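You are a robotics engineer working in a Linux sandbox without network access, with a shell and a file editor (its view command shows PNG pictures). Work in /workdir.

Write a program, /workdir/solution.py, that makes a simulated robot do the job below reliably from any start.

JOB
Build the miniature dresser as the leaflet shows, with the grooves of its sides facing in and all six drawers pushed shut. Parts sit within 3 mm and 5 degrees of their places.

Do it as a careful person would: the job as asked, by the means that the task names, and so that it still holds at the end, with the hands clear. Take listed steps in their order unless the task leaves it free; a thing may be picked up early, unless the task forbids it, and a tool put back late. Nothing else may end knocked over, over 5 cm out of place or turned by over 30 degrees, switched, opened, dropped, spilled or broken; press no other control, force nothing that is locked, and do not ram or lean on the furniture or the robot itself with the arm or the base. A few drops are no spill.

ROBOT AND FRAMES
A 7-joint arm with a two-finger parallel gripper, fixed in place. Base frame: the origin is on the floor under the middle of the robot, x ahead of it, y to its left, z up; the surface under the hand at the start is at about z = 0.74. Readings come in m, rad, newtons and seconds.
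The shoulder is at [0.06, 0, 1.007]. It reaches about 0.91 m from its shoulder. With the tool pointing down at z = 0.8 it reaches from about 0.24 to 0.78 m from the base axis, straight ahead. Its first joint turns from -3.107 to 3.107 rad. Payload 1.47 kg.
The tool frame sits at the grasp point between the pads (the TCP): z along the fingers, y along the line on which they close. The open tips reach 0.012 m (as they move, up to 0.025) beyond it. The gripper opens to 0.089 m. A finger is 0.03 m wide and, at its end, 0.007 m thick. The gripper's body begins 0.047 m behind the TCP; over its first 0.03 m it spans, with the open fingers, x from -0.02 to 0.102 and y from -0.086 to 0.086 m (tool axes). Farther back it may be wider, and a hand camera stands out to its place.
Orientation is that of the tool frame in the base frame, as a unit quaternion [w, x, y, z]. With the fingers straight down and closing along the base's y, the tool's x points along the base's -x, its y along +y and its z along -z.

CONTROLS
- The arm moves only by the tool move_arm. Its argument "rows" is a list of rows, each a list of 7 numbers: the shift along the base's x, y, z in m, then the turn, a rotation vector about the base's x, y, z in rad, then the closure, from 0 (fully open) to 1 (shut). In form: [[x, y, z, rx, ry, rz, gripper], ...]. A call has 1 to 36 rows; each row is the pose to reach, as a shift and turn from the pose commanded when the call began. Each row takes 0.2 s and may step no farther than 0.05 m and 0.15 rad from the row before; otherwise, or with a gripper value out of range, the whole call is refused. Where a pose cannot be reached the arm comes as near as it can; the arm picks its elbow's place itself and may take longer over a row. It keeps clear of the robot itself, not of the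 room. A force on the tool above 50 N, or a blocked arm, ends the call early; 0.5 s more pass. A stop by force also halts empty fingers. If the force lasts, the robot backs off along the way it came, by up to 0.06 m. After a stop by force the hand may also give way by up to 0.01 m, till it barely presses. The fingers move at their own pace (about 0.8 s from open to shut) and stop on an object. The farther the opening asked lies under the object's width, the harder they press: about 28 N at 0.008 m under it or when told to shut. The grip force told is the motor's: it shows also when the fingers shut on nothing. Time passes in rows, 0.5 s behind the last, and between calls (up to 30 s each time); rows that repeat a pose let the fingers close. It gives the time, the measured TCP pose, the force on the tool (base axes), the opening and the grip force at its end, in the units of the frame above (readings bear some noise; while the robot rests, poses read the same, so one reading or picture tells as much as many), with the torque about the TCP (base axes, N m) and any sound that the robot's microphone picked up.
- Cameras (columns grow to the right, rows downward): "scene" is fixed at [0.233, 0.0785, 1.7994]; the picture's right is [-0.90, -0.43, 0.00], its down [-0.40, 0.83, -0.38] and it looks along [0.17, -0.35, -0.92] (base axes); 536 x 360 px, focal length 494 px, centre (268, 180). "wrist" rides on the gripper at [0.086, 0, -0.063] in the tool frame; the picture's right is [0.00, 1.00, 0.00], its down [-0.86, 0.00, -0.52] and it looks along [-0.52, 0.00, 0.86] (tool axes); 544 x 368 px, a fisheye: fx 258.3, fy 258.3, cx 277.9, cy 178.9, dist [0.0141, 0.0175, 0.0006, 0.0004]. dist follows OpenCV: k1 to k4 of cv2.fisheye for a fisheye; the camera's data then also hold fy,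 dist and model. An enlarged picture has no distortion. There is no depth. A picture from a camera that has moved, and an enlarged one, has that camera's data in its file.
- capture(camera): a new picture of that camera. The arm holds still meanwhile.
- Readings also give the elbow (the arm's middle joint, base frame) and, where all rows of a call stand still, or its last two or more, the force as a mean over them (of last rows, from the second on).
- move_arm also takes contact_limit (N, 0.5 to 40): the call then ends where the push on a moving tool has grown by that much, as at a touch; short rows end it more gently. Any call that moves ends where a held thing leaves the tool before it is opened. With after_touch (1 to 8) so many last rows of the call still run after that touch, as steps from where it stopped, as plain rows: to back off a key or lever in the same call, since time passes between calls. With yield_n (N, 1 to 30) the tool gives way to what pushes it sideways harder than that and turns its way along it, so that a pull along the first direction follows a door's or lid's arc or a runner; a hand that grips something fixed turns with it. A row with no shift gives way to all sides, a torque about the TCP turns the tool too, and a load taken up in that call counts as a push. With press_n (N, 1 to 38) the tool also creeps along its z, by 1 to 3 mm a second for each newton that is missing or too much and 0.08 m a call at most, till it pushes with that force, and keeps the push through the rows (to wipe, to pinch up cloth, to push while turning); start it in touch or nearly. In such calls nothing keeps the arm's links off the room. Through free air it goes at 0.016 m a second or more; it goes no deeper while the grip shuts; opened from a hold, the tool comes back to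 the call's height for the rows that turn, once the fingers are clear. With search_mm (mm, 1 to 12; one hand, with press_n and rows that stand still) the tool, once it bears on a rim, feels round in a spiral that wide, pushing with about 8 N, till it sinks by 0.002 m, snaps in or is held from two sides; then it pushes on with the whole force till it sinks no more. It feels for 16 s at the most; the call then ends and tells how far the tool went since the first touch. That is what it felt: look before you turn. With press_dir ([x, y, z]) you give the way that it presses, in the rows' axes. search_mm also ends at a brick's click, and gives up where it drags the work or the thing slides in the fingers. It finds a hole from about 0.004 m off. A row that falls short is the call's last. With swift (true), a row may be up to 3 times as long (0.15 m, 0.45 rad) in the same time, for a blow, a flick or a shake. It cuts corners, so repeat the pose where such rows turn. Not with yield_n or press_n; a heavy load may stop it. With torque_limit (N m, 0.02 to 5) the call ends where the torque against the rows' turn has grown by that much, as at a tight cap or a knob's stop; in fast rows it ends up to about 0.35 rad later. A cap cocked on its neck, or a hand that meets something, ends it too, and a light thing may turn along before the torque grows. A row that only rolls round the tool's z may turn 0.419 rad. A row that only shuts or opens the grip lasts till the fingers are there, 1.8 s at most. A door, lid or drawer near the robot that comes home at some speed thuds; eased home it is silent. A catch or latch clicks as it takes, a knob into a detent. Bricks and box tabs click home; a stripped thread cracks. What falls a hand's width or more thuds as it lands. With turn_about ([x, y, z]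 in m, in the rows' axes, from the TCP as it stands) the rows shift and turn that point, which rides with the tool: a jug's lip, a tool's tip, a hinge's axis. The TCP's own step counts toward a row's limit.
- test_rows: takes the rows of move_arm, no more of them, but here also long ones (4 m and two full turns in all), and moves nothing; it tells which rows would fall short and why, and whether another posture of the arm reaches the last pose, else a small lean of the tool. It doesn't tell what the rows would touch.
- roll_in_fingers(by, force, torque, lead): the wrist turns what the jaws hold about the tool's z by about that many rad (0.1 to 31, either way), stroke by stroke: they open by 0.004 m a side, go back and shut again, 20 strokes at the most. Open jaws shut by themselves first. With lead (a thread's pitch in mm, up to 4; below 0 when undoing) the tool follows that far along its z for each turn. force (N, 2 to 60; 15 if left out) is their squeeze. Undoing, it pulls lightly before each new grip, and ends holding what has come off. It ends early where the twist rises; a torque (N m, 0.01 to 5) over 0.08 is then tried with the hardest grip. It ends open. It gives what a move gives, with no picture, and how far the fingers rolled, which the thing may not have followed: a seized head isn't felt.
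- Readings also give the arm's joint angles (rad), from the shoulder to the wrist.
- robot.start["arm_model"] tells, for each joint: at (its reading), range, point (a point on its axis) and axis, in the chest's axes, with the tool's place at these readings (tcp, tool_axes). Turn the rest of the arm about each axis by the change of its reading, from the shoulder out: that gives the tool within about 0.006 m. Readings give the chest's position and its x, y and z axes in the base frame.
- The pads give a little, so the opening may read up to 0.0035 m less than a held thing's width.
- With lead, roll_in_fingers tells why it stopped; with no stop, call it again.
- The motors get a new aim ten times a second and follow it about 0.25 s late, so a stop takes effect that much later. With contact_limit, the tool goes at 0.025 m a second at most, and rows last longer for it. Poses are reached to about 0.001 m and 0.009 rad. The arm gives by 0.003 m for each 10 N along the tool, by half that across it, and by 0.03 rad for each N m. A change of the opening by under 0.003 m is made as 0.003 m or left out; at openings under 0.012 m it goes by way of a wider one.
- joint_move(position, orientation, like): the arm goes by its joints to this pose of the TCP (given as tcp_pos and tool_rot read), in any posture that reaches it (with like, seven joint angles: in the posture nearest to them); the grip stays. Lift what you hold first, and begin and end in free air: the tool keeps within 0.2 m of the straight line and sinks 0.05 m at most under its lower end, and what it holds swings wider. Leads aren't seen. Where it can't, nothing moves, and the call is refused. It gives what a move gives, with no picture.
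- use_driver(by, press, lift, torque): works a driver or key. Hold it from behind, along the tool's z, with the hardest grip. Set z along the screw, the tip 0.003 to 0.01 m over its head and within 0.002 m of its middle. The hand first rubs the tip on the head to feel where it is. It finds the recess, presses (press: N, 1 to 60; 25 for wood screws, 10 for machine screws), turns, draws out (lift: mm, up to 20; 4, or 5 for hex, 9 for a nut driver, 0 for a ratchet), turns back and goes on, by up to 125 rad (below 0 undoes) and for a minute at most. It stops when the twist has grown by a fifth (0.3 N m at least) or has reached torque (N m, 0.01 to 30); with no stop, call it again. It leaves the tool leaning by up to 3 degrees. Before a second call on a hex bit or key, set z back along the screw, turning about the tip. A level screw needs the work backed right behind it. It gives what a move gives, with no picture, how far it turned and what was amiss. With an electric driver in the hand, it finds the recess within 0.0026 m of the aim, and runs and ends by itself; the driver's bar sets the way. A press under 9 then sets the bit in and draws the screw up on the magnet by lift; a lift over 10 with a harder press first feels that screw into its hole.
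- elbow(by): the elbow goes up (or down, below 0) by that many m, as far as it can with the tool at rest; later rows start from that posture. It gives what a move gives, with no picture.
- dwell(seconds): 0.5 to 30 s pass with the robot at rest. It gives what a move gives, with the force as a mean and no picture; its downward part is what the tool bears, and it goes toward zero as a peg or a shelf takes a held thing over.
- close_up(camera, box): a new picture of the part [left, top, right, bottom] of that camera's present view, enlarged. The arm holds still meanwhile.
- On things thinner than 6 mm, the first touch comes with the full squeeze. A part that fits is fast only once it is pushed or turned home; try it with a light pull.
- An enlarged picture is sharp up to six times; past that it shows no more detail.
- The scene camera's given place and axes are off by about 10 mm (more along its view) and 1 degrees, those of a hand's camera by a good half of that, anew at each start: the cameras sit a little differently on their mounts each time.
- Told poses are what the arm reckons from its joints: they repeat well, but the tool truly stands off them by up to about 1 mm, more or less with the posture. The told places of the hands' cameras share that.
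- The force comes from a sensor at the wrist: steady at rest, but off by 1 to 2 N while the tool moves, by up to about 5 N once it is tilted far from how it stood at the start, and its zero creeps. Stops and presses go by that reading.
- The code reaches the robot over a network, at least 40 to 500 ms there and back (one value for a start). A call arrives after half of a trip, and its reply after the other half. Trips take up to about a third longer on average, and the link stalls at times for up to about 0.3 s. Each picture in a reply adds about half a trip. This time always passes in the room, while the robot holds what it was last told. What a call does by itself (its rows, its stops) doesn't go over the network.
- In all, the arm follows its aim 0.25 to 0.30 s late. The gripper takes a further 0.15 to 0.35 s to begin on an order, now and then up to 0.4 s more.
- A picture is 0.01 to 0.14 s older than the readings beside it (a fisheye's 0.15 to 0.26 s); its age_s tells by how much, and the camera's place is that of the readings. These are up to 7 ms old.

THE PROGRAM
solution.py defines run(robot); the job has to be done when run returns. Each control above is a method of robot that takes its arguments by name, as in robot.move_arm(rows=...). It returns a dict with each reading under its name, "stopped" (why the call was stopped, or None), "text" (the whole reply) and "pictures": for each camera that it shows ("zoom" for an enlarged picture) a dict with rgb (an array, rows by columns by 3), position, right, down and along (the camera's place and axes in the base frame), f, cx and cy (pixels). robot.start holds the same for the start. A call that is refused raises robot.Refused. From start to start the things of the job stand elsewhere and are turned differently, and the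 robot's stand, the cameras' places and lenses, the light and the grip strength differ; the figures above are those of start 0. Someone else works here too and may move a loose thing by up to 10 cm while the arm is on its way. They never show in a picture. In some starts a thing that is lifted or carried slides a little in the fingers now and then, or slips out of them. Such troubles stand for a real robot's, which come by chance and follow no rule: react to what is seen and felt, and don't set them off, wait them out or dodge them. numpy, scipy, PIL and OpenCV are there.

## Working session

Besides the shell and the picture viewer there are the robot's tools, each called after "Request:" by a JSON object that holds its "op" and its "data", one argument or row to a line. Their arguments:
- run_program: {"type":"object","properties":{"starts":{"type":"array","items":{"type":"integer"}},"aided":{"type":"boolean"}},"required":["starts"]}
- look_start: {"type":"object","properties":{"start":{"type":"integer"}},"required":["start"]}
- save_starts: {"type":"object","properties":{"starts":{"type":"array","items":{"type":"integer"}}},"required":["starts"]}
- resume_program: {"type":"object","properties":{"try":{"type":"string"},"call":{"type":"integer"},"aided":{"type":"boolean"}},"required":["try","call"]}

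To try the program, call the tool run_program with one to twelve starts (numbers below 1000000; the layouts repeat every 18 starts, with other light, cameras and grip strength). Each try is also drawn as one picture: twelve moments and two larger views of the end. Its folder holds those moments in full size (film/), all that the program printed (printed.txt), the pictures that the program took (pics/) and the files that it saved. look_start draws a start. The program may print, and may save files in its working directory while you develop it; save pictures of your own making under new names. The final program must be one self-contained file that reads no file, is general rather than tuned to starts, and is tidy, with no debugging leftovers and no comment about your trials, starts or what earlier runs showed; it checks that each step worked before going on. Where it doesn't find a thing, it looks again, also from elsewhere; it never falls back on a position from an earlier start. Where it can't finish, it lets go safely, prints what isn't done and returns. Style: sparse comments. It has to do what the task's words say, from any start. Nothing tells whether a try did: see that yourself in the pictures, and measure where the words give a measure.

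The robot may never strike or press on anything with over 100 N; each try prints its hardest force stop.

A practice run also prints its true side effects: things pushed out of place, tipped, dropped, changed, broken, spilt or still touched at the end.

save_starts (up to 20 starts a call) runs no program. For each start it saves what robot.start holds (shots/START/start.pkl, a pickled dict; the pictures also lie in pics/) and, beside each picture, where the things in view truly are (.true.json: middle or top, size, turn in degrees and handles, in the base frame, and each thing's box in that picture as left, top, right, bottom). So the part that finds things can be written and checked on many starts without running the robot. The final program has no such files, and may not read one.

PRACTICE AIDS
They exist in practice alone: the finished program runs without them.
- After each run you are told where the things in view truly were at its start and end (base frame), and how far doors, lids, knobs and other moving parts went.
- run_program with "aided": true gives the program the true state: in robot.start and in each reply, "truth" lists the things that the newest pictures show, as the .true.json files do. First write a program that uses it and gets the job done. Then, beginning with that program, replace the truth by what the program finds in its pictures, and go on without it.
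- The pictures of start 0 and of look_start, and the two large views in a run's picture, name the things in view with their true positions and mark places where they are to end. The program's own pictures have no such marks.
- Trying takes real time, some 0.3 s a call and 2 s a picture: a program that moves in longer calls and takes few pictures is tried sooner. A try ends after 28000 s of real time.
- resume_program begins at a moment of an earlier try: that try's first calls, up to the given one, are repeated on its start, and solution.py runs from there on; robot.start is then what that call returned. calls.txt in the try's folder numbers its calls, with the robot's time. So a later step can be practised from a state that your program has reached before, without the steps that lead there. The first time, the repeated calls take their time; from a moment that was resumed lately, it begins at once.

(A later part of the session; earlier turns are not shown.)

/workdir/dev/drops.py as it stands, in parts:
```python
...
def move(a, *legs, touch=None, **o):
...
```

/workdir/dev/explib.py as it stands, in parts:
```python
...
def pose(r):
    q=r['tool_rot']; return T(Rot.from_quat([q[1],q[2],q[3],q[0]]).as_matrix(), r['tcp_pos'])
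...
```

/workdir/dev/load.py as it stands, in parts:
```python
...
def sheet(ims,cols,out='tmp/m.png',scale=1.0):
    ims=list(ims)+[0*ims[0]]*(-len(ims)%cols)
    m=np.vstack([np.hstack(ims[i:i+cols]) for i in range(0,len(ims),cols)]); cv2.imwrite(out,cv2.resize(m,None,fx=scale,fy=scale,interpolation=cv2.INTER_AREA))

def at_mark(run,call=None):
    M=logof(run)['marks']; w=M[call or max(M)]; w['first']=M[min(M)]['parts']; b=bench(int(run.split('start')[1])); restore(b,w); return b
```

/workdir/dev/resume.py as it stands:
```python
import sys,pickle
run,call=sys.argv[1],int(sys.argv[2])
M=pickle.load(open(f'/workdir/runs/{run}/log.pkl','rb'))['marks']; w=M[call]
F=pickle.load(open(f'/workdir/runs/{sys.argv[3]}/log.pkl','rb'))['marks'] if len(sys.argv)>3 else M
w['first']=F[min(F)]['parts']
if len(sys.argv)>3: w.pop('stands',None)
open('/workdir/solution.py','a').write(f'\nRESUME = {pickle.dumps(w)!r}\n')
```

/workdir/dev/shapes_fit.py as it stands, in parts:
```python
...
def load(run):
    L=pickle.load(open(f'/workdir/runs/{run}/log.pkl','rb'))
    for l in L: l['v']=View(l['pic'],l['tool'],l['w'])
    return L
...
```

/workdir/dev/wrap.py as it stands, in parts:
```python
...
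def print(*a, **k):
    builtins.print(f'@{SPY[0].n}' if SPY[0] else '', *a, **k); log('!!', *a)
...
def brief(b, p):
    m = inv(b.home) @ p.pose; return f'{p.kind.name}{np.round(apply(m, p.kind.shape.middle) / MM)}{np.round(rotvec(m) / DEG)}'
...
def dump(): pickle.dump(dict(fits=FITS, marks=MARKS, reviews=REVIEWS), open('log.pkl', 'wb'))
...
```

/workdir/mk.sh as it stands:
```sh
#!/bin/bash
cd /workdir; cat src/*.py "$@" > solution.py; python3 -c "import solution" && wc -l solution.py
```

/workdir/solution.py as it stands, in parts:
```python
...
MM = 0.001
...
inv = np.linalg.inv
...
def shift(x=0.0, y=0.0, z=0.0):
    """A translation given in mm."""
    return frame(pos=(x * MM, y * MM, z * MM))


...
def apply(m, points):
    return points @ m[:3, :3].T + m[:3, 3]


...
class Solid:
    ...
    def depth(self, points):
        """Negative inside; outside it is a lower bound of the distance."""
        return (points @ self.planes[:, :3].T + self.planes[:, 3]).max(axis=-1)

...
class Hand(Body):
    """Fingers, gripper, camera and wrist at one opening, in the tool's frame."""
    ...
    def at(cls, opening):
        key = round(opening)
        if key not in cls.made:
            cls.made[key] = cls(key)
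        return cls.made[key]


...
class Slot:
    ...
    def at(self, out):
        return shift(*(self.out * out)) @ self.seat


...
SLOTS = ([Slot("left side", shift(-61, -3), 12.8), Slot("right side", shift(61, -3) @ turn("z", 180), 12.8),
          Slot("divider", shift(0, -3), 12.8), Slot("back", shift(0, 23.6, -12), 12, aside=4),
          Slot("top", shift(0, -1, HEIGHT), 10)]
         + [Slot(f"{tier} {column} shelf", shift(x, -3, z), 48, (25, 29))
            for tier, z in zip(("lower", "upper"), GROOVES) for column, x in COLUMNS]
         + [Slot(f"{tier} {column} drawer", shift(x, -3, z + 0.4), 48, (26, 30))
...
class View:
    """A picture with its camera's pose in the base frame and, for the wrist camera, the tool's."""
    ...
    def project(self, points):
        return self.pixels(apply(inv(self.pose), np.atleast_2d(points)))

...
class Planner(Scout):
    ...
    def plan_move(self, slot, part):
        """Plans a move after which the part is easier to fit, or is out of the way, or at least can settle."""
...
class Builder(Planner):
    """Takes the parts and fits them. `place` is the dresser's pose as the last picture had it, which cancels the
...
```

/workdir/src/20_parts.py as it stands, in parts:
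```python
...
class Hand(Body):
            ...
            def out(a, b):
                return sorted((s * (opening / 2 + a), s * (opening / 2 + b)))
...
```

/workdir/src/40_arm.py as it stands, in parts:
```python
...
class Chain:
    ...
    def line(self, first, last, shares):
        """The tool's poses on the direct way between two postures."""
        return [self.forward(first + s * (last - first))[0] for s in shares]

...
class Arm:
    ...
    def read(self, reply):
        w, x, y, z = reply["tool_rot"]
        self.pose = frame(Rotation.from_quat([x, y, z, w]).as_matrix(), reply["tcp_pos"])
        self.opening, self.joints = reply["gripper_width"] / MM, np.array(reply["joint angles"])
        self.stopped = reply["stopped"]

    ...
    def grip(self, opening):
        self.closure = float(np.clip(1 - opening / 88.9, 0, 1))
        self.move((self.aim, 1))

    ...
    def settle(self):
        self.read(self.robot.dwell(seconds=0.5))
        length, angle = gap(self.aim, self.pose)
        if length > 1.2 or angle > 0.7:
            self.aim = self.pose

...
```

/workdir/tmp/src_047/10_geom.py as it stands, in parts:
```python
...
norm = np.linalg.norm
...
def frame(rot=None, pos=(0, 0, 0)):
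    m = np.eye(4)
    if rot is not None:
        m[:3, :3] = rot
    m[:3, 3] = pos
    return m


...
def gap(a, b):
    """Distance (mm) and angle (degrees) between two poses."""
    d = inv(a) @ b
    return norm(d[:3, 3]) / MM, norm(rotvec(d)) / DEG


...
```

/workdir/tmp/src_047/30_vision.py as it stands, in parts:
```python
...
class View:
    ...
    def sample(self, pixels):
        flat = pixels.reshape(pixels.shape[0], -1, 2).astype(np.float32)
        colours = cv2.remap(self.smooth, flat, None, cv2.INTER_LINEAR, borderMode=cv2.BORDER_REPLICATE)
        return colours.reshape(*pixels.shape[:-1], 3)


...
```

View /workdir/tmp/m.png

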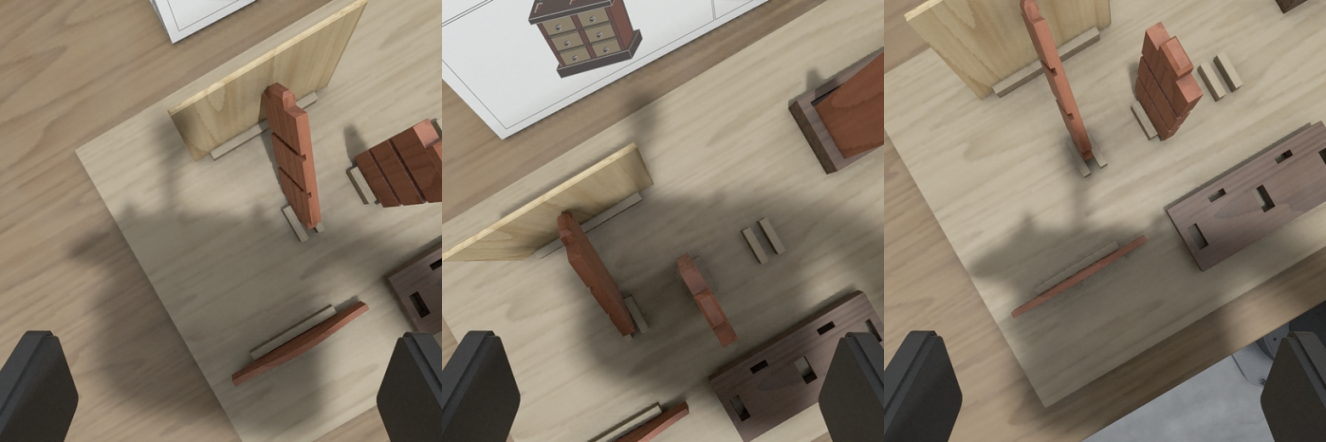

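```bash
cd /workdir; cat > dev/x_see.py <<'EOF'

def main(b):
    r = b.robot
    print(r.dwell(seconds=0.5)['text'])
    v = View(r.start['pictures']['scene']) if 'scene' in r.start['pictures'] else View(r.capture(camera='scene')['pictures']['scene'])
    u = v.project(b.arm.pose[:3, 3] + [0, 0, 0.05])[0]
    z = r.close_up(camera='scene', box=[int(u[0] - 70), int(u[1] - 55), int(u[0] + 70), int(u[1] + 55)])['pictures']['zoom']['rgb']
    w = r.capture(camera='wrist')['pictures']['wrist']['rgb']
    h = w.shape[0] * 2
    cv2.imwrite('see.jpg', np.hstack([cv2.resize(z, (z.shape[1] * h // z.shape[0], h)), cv2.resize(w, None, fx=2, fy=2)])[..., ::-1])
    b.arm.aim = b.arm.pose
    rep = r.move_arm(rows=[[0, 0, -0.0007 * k, 0, 0, 0, b.arm.closure] for k in range(1, 12)], contact_limit=4.0, after_touch=1)
    print(rep['text'])
    Builder.withdraw = lambda b: None
EOF
./mk.sh dev/wrap.py dev/x_see.py; python3 dev/resume.py 052_start8 174; sed -i 's/^    b.arm.closure, b.arm.aim = w.*/&/' solution.py; cat > tmp/t.py <<'EOF'
from dev.load import *
b=at_mark('052_start8',174); slot=SLOTS[1]
part=[p for p in b.loose if p.kind is slot.kind][0]
pick,goal=b.plan_move(slot,part); tool=shift(z=787.8-pick.tool[2,3]/MM)@pick.tool
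print(pick.tool[:3,3], (inv(b.home)@tool).round(3))
H=Hand.at(55)
for p in [b.base]+b.parts:
    pts=apply(inv(tool)@p.pose,p.kind.bulk.skin)
    d=[s.depth(pts).min()/MM for s in H.solids]
    for k in np.argsort(d)[:2]:
        if d[k]<20: print(brief(b,p),k,round(d[k],1),np.round(pts[H.solids[k].depth(pts).argmin()]/MM))
EOF
python3 -m tmp.t
```

```text
2267 solution.py
 [0.35 0.59 0.77] [[-1.    0.07  0.01 -0.12]
 [ 0.07  1.   -0.   -0.01]
 [-0.01 -0.   -1.    0.02]
 [ 0.    0.    0.    1.  ]]
 divider[-215.  -54.   36.][  -0.    0. -180.] 9 7.8 [ 91. -30. -40.]
 drawer[-130.   61.   -7.][  -1.   -0. -176.] 4 7.4 [19. 42. 13.]
 drawer[-130.   61.   -7.][  -1.   -0. -176.] 5 9.8 [24. 46. 12.]
 side[-61.  -3.  44.][ 0.  0. -0.] 10 7.8 [-50.  31. -70.]
 back[-270.   33.   32.][-176.   -0.   -0.] 9 5.4 [104.  27. -64.]
 side[-143.   -5.  -15.][ -3. -90.  -3.] 0 7.7 [ 20. -24.  29.]
 side[-143.   -5.  -15.][ -3. -90.  -3.] 4 7.7 [16. 24. 29.]
```

Request:
{"op": "resume_program", "data": {
  "try": "052_start8",
  "call": 181,
  "aided": true
}}

```text
start 8: the program ran to its end; ended at 399 s after 9 calls; force stops 0; side effects: none; picture: runs/053_start8/film.png
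truly, at the start (base frame, m): dresser side middle [0.293, 0.576, 0.805], turned -45.0 degrees; dresser divider middle [0.247, 0.622, 0.805], turned -45.0 degrees; dresser side middle [0.202, 0.668, 0.805], turned 135.0 degrees; dresser back middle [0.27, 0.723, 0.8], turned -45.0 degrees; dresser top middle [0.203, 0.521, 0.762], turned -45.0 degrees; gallery rail middle [0.103, 0.647, 0.763], turned -45.0 degrees; drawer shelf middle [0.421, 0.301, 0.76], turned -45.0 degrees; drawer shelf middle [0.477, 0.244, 0.76], turned -45.0 degrees; drawer shelf middle [0.534, 0.187, 0.76], turned -45.0 degrees; drawer shelf middle [0.59, 0.131, 0.76], turned -45.0 degrees; miniature drawer middle [0.391, 0.646, 0.762], turned 139.0 degrees; miniature drawer middle [0.663, 0.374, 0.762], turned -39.0 degrees; miniature drawer middle [0.776, 0.251, 0.762], turned 43.0 degrees; miniature drawer middle [0.476, 0.374, 0.762], turned 154.0 degrees; miniature drawer middle [0.599, 0.291, 0.762], turned 51.0 degrees; miniature drawer middle [0.662, 0.221, 0.762], turned -9.0 degrees
truly, at the end (base frame, m): dresser side middle [0.333, 0.606, 0.753], turned 53.0 degrees; dresser divider middle [0.247, 0.622, 0.805], turned -45.0 degrees; dresser side middle [0.392, 0.549, 0.813], turned -45.0 degrees; dresser back middle [0.27, 0.722, 0.8], turned -45.0 degrees; dresser top middle [0.203, 0.521, 0.762], turned -45.0 degrees; gallery rail middle [0.103, 0.647, 0.763], turned -45.0 degrees; drawer shelf middle [0.421, 0.301, 0.76], turned -45.0 degrees; drawer shelf middle [0.477, 0.244, 0.76], turned -45.0 degrees; drawer shelf middle [0.534, 0.187, 0.76], turned -45.0 degrees; drawer shelf middle [0.59, 0.131, 0.76], turned -45.0 degrees; miniature drawer middle [0.391,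 0.646, 0.762], turned 139.0 degrees; miniature drawer middle [0.663, 0.374, 0.762], turned -39.0 degrees; miniature drawer middle [0.776, 0.251, 0.762], turned 43.0 degrees; miniature drawer middle [0.476, 0.374, 0.762], turned 154.0 degrees; miniature drawer middle [0.599, 0.291, 0.762], turned 51.0 degrees; miniature drawer middle [0.662, 0.221, 0.762], turned -9.0 degrees
@3 clock: 388.3
tcp_pos: [0.3507, 0.5867, 0.7878]
tool_rot: [0.003, 0.417, 0.909, -0.001]
wrist_force: [0.1, -0.3, 0.3]
mean force: [0.03, -0.25, 0.31]
ft_torque: [0.02, 0.0, 0.0]
gripper_width: 0.0562
gripper_force: 0.0
joint angles: [0.925, 0.857, 0.271, 1.328, -0.25, 0.991, -1.037]
elbow: [0.202, 0.2119, 1.1598]
chest position: [-0.0, -0.0003, 1.007]
chest axes: [[1.0, 0.0, 0.0], [0.0, 1.0, 0.0], [0.0, 0.0, 1.0]]
@7 clock: 393.1
tcp_pos: [0.3499, 0.587, 0.7878]
tool_rot: [0.003, 0.416, 0.909, -0.001]
wrist_force: [0.5, 0.2, 1.8]
ft_torque: [-0.06, -0.04, 0.03]
gripper_width: 0.0562
gripper_force: 0.2
joint angles: [0.927, 0.857, 0.271, 1.328, -0.251, 0.991, -1.035]
elbow: [0.202, 0.2119, 1.1598]
joints allow a turn about the tool's z of: [4.538, -2.269]
a touch in row 6; it went on from row 11
chest position: [-0.0, -0.0003, 1.007]
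chest axes: [[1.0, 0.0, 0.0], [0.0, 1.0, 0.0], [0.0, 0.0, 1.0]]
@7 drift [ 0.23 -0.24] -0.0
@9 Not done: right side, divider, back, top, lower left shelf, lower right shelf, upper left shelf, upper right shelf, bottom left drawer, bottom right drawer, middle left drawer, middle right drawer, upper left drawer, upper right drawer, rail.
@9 t 398.9
```

View /workdir/runs/053_start8/see.jpg

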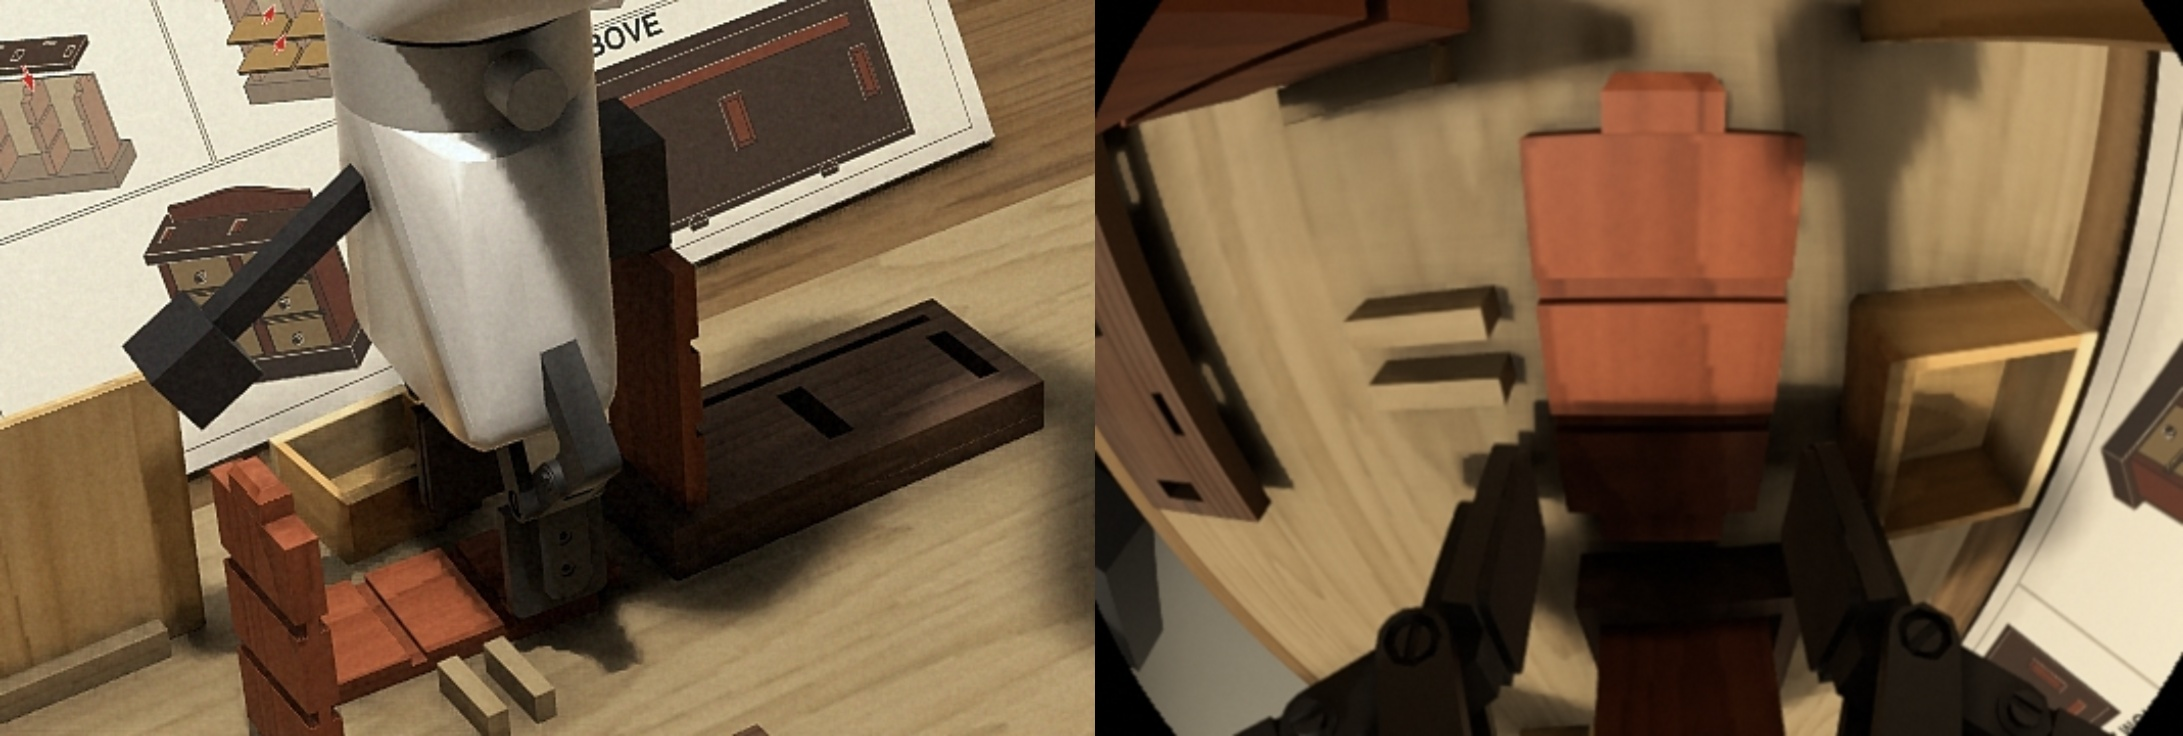

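```bash
cd /workdir; cat > tmp/hand_prog.py <<'EOF'

import pickle
def run(robot):
    arm = Arm(robot); v = View(robot.start['pictures']['scene']); out = []
    eye = v.pose[:3, 3]
    spot = eye + v.pose[:3, 2] * 0.52
    ray = v.pose[:3, 2]
    radial = np.r_[spot[:2] - arm.chain.shoulder[:2], 0]; radial /= norm(radial)
    z = radial - ray * (radial @ ray); z /= norm(z)
    for name, opening in (('y', 55), ('x', 55), ('-x', 20), ('-x', 89)):
        if name == 'y': y = ray; x = np.cross(y, z)
        else: x = ray * (1 if name == '-x' else -1); y = np.cross(z, x)
        goal = frame(np.c_[x, y, z], spot + 0.1 * z)
        qx, qy, qz, qw = Rotation.from_matrix(goal[:3, :3]).as_quat().tolist()
        try: arm.read(robot.joint_move(position=goal[:3, 3].tolist(), orientation=[qw, qx, qy, qz]))
        except robot.Refused as e: print(name, e); continue
        arm.aim = arm.pose; arm.grip(opening); arm.settle()
        u = v.project(apply(arm.pose, np.array([0, 0, -0.08])))[0]
        pic = robot.close_up(camera='scene', box=[int(max(0, u[0] - 150)), int(max(0, u[1] - 150)), int(min(535, u[0] + 150)), int(min(359, u[1] + 150))])['pictures']['zoom']
        out.append((dict(pic), arm.pose, arm.opening))
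    pickle.dump(out, open('hand.pkl', 'wb'))
EOF
./mk.sh tmp/hand_prog.py
```

```text
2141 solution.py
```

Request:
{"op": "run_program", "data": {
  "starts": [0],
  "aided": true
}}

```text
start 0: the program ran to its end; ended at 1 s after 4 calls; force stops 0; side effects: none; picture: runs/054_start0/film.png
truly, at the start (base frame, m): dresser side middle [0.506, -0.152, 0.805], turned -135.0 degrees; dresser divider middle [0.552, -0.106, 0.805], turned -135.0 degrees; dresser side middle [0.597, -0.06, 0.805], turned 45.0 degrees; dresser back middle [0.652, -0.129, 0.8], turned -135.0 degrees; dresser top middle [0.45, -0.062, 0.762], turned -135.0 degrees; gallery rail middle [0.576, 0.039, 0.763], turned -135.0 degrees; drawer shelf middle [0.23, -0.279, 0.76], turned -135.0 degrees; drawer shelf middle [0.173, -0.336, 0.76], turned -135.0 degrees; drawer shelf middle [0.117, -0.392, 0.76], turned -135.0 degrees; drawer shelf middle [0.06, -0.449, 0.76], turned -135.0 degrees; miniature drawer middle [0.336, -0.493, 0.762], turned -139.0 degrees; miniature drawer middle [0.061, -0.344, 0.76], turned 50.0 degrees; miniature drawer middle [0.2, -0.603, 0.762], turned 15.0 degrees; miniature drawer middle [0.545, -0.204, 0.762], turned 136.0 degrees; miniature drawer middle [0.23, -0.419, 0.762], turned -150.0 degrees; miniature drawer middle [0.094, -0.533, 0.762], turned -85.0 degrees
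truly, at the end (base frame, m): dresser side middle [0.506, -0.152, 0.805], turned -135.0 degrees; dresser divider middle [0.552, -0.106, 0.805], turned -135.0 degrees; dresser side middle [0.597, -0.06, 0.805], turned 45.0 degrees; dresser back middle [0.652, -0.129, 0.8], turned -135.0 degrees; dresser top middle [0.45, -0.062, 0.762], turned -135.0 degrees; gallery rail middle [0.576, 0.039, 0.763], turned -135.0 degrees; drawer shelf middle [0.23, -0.279, 0.76], turned -135.0 degrees; drawer shelf middle [0.173, -0.336, 0.76], turned -135.0 degrees; drawer shelf middle [0.117, -0.392, 0.76], turned -135.0 degrees; drawer shelf middle [0.06, -0.449, 0.76], turned -135.0 degrees; miniature drawer middle [0.336, -0.493, 0.762], turned -139.0 degrees; miniature drawer middle [0.061, -0.344, 0.76], turned 50.0 degrees; miniature drawer middle [0.2, -0.603, 0.762], turned 15.0 degrees; miniature drawer middle [0.545, -0.204, 0.762], turned 136.0 degrees; miniature drawer middle [0.23, -0.419, 0.762], turned -150.0 degrees; miniature drawer middle [0.094, -0.533, 0.762], turned -85.0 degrees
y it found no way there; nothing moved
x it found no way there; nothing moved
-x it found no way there; nothing moved
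-x it found no way there; nothing moved
```

```bash
cd /workdir; ./mk.sh dev/wrap.py; cat > tmp/t.py <<'EOF'
from dev.load import *
ims=[]
for pic,tool,opening in pickle.load(open('runs/054_start0/hand.pkl','rb')):
    v=View(pic); eye=apply(inv(tool),v.pose[:3,3]); k=0 if abs(eye[1])>abs(eye[0]) else 1
    zs,us=np.meshgrid(np.arange(-260,40,0.4),np.arange(-110,110,0.4))
    P=np.zeros((*zs.shape,3)); P[...,2]=zs; P[...,k]=us
    im=v.sample(v.project(apply(tool,P.reshape(-1,3)*MM)).reshape(*zs.shape,2))
    im=np.ascontiguousarray((255*(im[...,::-1]/255)**0.6).astype(np.uint8))
    for s in Hand.at(opening).solids:
        q=s.points/MM; a=(q[:,2].min()+260)/0.4,(q[:,k].min()+110)/0.4; b=(q[:,2].max()+260)/0.4,(q[:,k].max()+110)/0.4
        cv2.rectangle(im,tuple(map(int,a)),tuple(map(int,b)),(0,255,0),1)
    for z in range(-240,40,40): cv2.putText(im,str(z),(int((z+260)/0.4)-12,545),0,0.4,(0,255,255),1); cv2.line(im,(int((z+260)/0.4),520),(int((z+260)/0.4),530),(0,255,255))
    for u in range(-100,101,20): cv2.putText(im,f'-- {u}',(0,int((u+110)/0.4)+4),0,0.4,(0,255,255),1)
    print(eye.round(3),opening); ims.append(im)
sheet(ims,2)
EOF
python3 -m tmp.t
```

```text
2253 solution.pyTraceback (most recent call last):
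  File "<frozen runpy>", line 203, in _run_module_as_main
  File "<frozen runpy>", line 88, in _run_code
  File "/workdir/tmp/t.py", line 15, in <module>
    sheet(ims,2)
    ~~~~~^^^^^^^
  File "/workdir/dev/load.py", line 38, in sheet
    ims=list(ims)+[0*ims[0]]*(-len(ims)%cols)
                     ~~~^^^
IndexError: list index out of range
```

View /workdir/tmp/m.png

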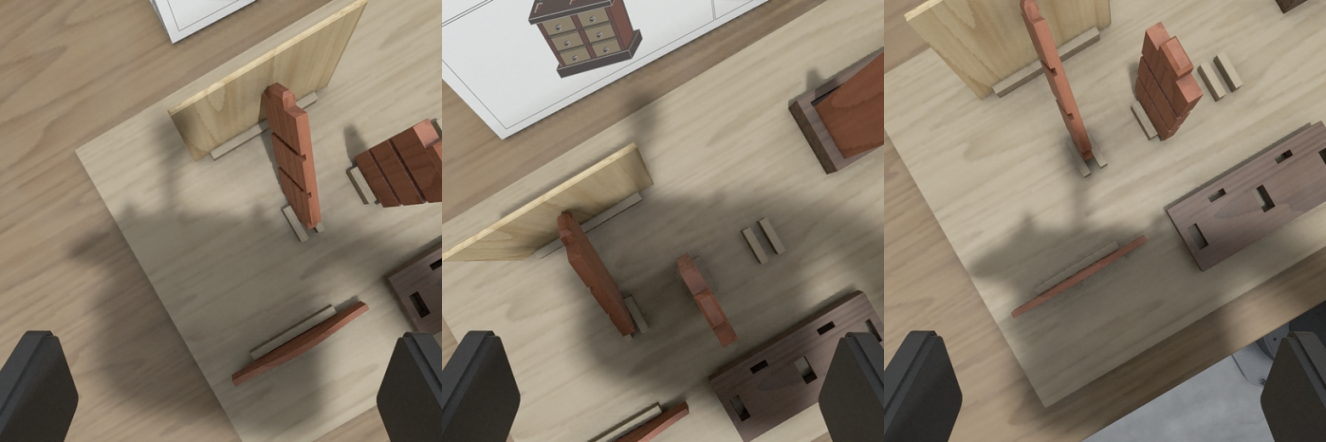

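```bash
cd /workdir; cp tmp/t.py tmp/t_hand.py; sed -i 's/054_start0/055_start0/' tmp/t_hand.py; python3 - <<'EOF'
s=open('/workdir/tmp/hand_prog.py').read()
s=s.replace("spot = eye + v.pose[:3, 2] * 0.52\n    ray = v.pose[:3, 2]","spot = np.array([0.45, -0.3, 1.1]); ray = (spot - eye) / norm(spot - eye)")
s=s.replace("150","100")
open('/workdir/tmp/hand_prog.py','w').write(s)
EOF
./mk.sh tmp/hand_prog.py
```

```text
2140 solution.py
```

Request:
{"op": "run_program", "data": {
  "starts": [0],
  "aided": true
}}

```text
start 0: the program ran to its end; ended at 1 s after 4 calls; force stops 0; side effects: none; picture: runs/055_start0/film.png
truly, at the start (base frame, m): dresser side middle [0.506, -0.152, 0.805], turned -135.0 degrees; dresser divider middle [0.552, -0.106, 0.805], turned -135.0 degrees; dresser side middle [0.597, -0.06, 0.805], turned 45.0 degrees; dresser back middle [0.652, -0.129, 0.8], turned -135.0 degrees; dresser top middle [0.45, -0.062, 0.762], turned -135.0 degrees; gallery rail middle [0.576, 0.039, 0.763], turned -135.0 degrees; drawer shelf middle [0.23, -0.279, 0.76], turned -135.0 degrees; drawer shelf middle [0.173, -0.336, 0.76], turned -135.0 degrees; drawer shelf middle [0.117, -0.392, 0.76], turned -135.0 degrees; drawer shelf middle [0.06, -0.449, 0.76], turned -135.0 degrees; miniature drawer middle [0.336, -0.493, 0.762], turned -139.0 degrees; miniature drawer middle [0.061, -0.344, 0.76], turned 50.0 degrees; miniature drawer middle [0.2, -0.603, 0.762], turned 15.0 degrees; miniature drawer middle [0.545, -0.204, 0.762], turned 136.0 degrees; miniature drawer middle [0.23, -0.419, 0.762], turned -150.0 degrees; miniature drawer middle [0.094, -0.533, 0.762], turned -85.0 degrees
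truly, at the end (base frame, m): dresser side middle [0.506, -0.152, 0.805], turned -135.0 degrees; dresser divider middle [0.552, -0.106, 0.805], turned -135.0 degrees; dresser side middle [0.597, -0.06, 0.805], turned 45.0 degrees; dresser back middle [0.652, -0.129, 0.8], turned -135.0 degrees; dresser top middle [0.45, -0.062, 0.762], turned -135.0 degrees; gallery rail middle [0.576, 0.039, 0.763], turned -135.0 degrees; drawer shelf middle [0.23, -0.279, 0.76], turned -135.0 degrees; drawer shelf middle [0.173, -0.336, 0.76], turned -135.0 degrees; drawer shelf middle [0.117, -0.392, 0.76], turned -135.0 degrees; drawer shelf middle [0.06, -0.449, 0.76], turned -135.0 degrees; miniature drawer middle [0.336, -0.493, 0.762], turned -139.0 degrees; miniature drawer middle [0.061, -0.344, 0.76], turned 50.0 degrees; miniature drawer middle [0.2, -0.603, 0.762], turned 15.0 degrees; miniature drawer middle [0.545, -0.204, 0.762], turned 136.0 degrees; miniature drawer middle [0.23, -0.419, 0.762], turned -150.0 degrees; miniature drawer middle [0.094, -0.533, 0.762], turned -85.0 degrees
y it found no way there; nothing moved
x it found no way there; nothing moved
-x it found no way there; nothing moved
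-x it found no way there; nothing moved
```

```bash
cd /workdir; ./mk.sh dev/wrap.py; python3 -m tmp.t_hand
```

```text
2253 solution.pyTraceback (most recent call last):
  File "<frozen runpy>", line 203, in _run_module_as_main
  File "<frozen runpy>", line 88, in _run_code
  File "/workdir/tmp/t_hand.py", line 15, in <module>
    sheet(ims,2)
    ~~~~~^^^^^^^
  File "/workdir/dev/load.py", line 38, in sheet
    ims=list(ims)+[0*ims[0]]*(-len(ims)%cols)
                     ~~~^^^
IndexError: list index out of range
```

```bash
cd /workdir; cat > tmp/hand_prog.py <<'EOF'

import pickle
def run(robot):
    arm = Arm(robot); v = View(robot.start['pictures']['scene']); out = []
    eye = v.pose[:3, 3]; spot = np.array([0.40, -0.36, 1.15]); ray = (spot - eye) / norm(spot - eye)
    z = np.cross(ray, [0, 0, 1]); z /= norm(z)
    for name, opening in (('y', 55), ('x', 55), ('-x', 20), ('-x', 89)):
        if name == 'y': y = -ray; x = np.cross(y, z)
        else: x = ray * (1 if name == '-x' else -1); y = np.cross(z, x)
        goal = frame(np.c_[x, y, z], spot + 0.1 * z)
        print(arm.move((goal, 30)), gap(arm.pose, goal), arm.joints)
        arm.aim = arm.pose; arm.grip(opening); arm.settle()
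        u = v.project(apply(arm.pose, np.array([0, 0, -0.09])))[0]
        pic = robot.close_up(camera='scene', box=[int(max(0, u[0] - 110)), int(max(0, u[1] - 110)), int(min(535, u[0] + 110)), int(min(359, u[1] + 110))])['pictures']['zoom']
        out.append((dict(pic), arm.pose, arm.opening))
    pickle.dump(out, open('hand.pkl', 'wb'))
EOF
./mk.sh tmp/hand_prog.py; sed -i 's/055_start0/056_start0/' tmp/t_hand.py
```

```text
2136 solution.py
```

Request:
{"op": "run_program", "data": {
  "starts": [0],
  "aided": true
}}

```text
start 0: the program ran to its end; ended at 23 s after 16 calls; force stops 0; side effects: none; picture: runs/056_start0/film.png
truly, at the start (base frame, m): dresser side middle [0.506, -0.152, 0.805], turned -135.0 degrees; dresser divider middle [0.552, -0.106, 0.805], turned -135.0 degrees; dresser side middle [0.597, -0.06, 0.805], turned 45.0 degrees; dresser back middle [0.652, -0.129, 0.8], turned -135.0 degrees; dresser top middle [0.45, -0.062, 0.762], turned -135.0 degrees; gallery rail middle [0.576, 0.039, 0.763], turned -135.0 degrees; drawer shelf middle [0.23, -0.279, 0.76], turned -135.0 degrees; drawer shelf middle [0.173, -0.336, 0.76], turned -135.0 degrees; drawer shelf middle [0.117, -0.392, 0.76], turned -135.0 degrees; drawer shelf middle [0.06, -0.449, 0.76], turned -135.0 degrees; miniature drawer middle [0.336, -0.493, 0.762], turned -139.0 degrees; miniature drawer middle [0.061, -0.344, 0.76], turned 50.0 degrees; miniature drawer middle [0.2, -0.603, 0.762], turned 15.0 degrees; miniature drawer middle [0.545, -0.204, 0.762], turned 136.0 degrees; miniature drawer middle [0.23, -0.419, 0.762], turned -150.0 degrees; miniature drawer middle [0.094, -0.533, 0.762], turned -85.0 degrees
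truly, at the end (base frame, m): dresser divider middle [0.552, -0.106, 0.805], turned -135.0 degrees; dresser side middle [0.597, -0.06, 0.805], turned 45.0 degrees; dresser back middle [0.652, -0.129, 0.8], turned -135.0 degrees; dresser top middle [0.45, -0.062, 0.762], turned -135.0 degrees; gallery rail middle [0.576, 0.039, 0.763], turned -135.0 degrees; drawer shelf middle [0.23, -0.279, 0.76], turned -135.0 degrees; drawer shelf middle [0.173, -0.336, 0.76], turned -135.0 degrees; drawer shelf middle [0.117, -0.392, 0.76], turned -135.0 degrees; drawer shelf middle [0.06, -0.449, 0.76], turned -135.0 degrees; miniature drawer middle [0.336, -0.493, 0.762], turned -139.0 degrees; miniature drawer middle [0.061, -0.344, 0.76], turned 50.0 degrees; miniature drawer middle [0.2, -0.603, 0.762], turned 15.0 degrees; miniature drawer middle [0.23, -0.419, 0.762], turned -150.0 degrees; miniature drawer middle [0.094, -0.533, 0.762], turned -85.0 degrees; dresser plinth middle [0.437, -0.296, 0.759], turned -135.0 degrees; dresser board middle [0.392, -0.251, 0.75], turned -135.0 degrees
True (np.float64(0.2523217406585004), np.float64(0.3669581115933031)) [-0.714  0.452  0.286  1.532 -1.328  2.302  1.164]
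True (np.float64(0.7244440043706512), np.float64(0.18198638557709376)) [-0.653  0.44   0.204  1.541 -1.302  2.272  2.731]
False (np.float64(1.6120445615057803), np.float64(88.43235684518419)) [ 0.033  2.056 -2.395  1.62   0.567  1.634  3.058]
False (np.float64(2.7250618424074937), np.float64(88.02774812195354)) [ 0.033  2.053 -2.395  1.618  0.565  1.634  3.065]
```

```bash
cd /workdir; ./mk.sh dev/wrap.py; python3 -m tmp.t_hand
```

```text
2253 solution.py
 [ 0.   0.8 -0.1] 54.8
 [ 0.8  0.  -0.1] 54.8
 [-0.02 -0.8  -0.1 ] 20.0
 [-0.03 -0.8  -0.1 ] 88.9
```

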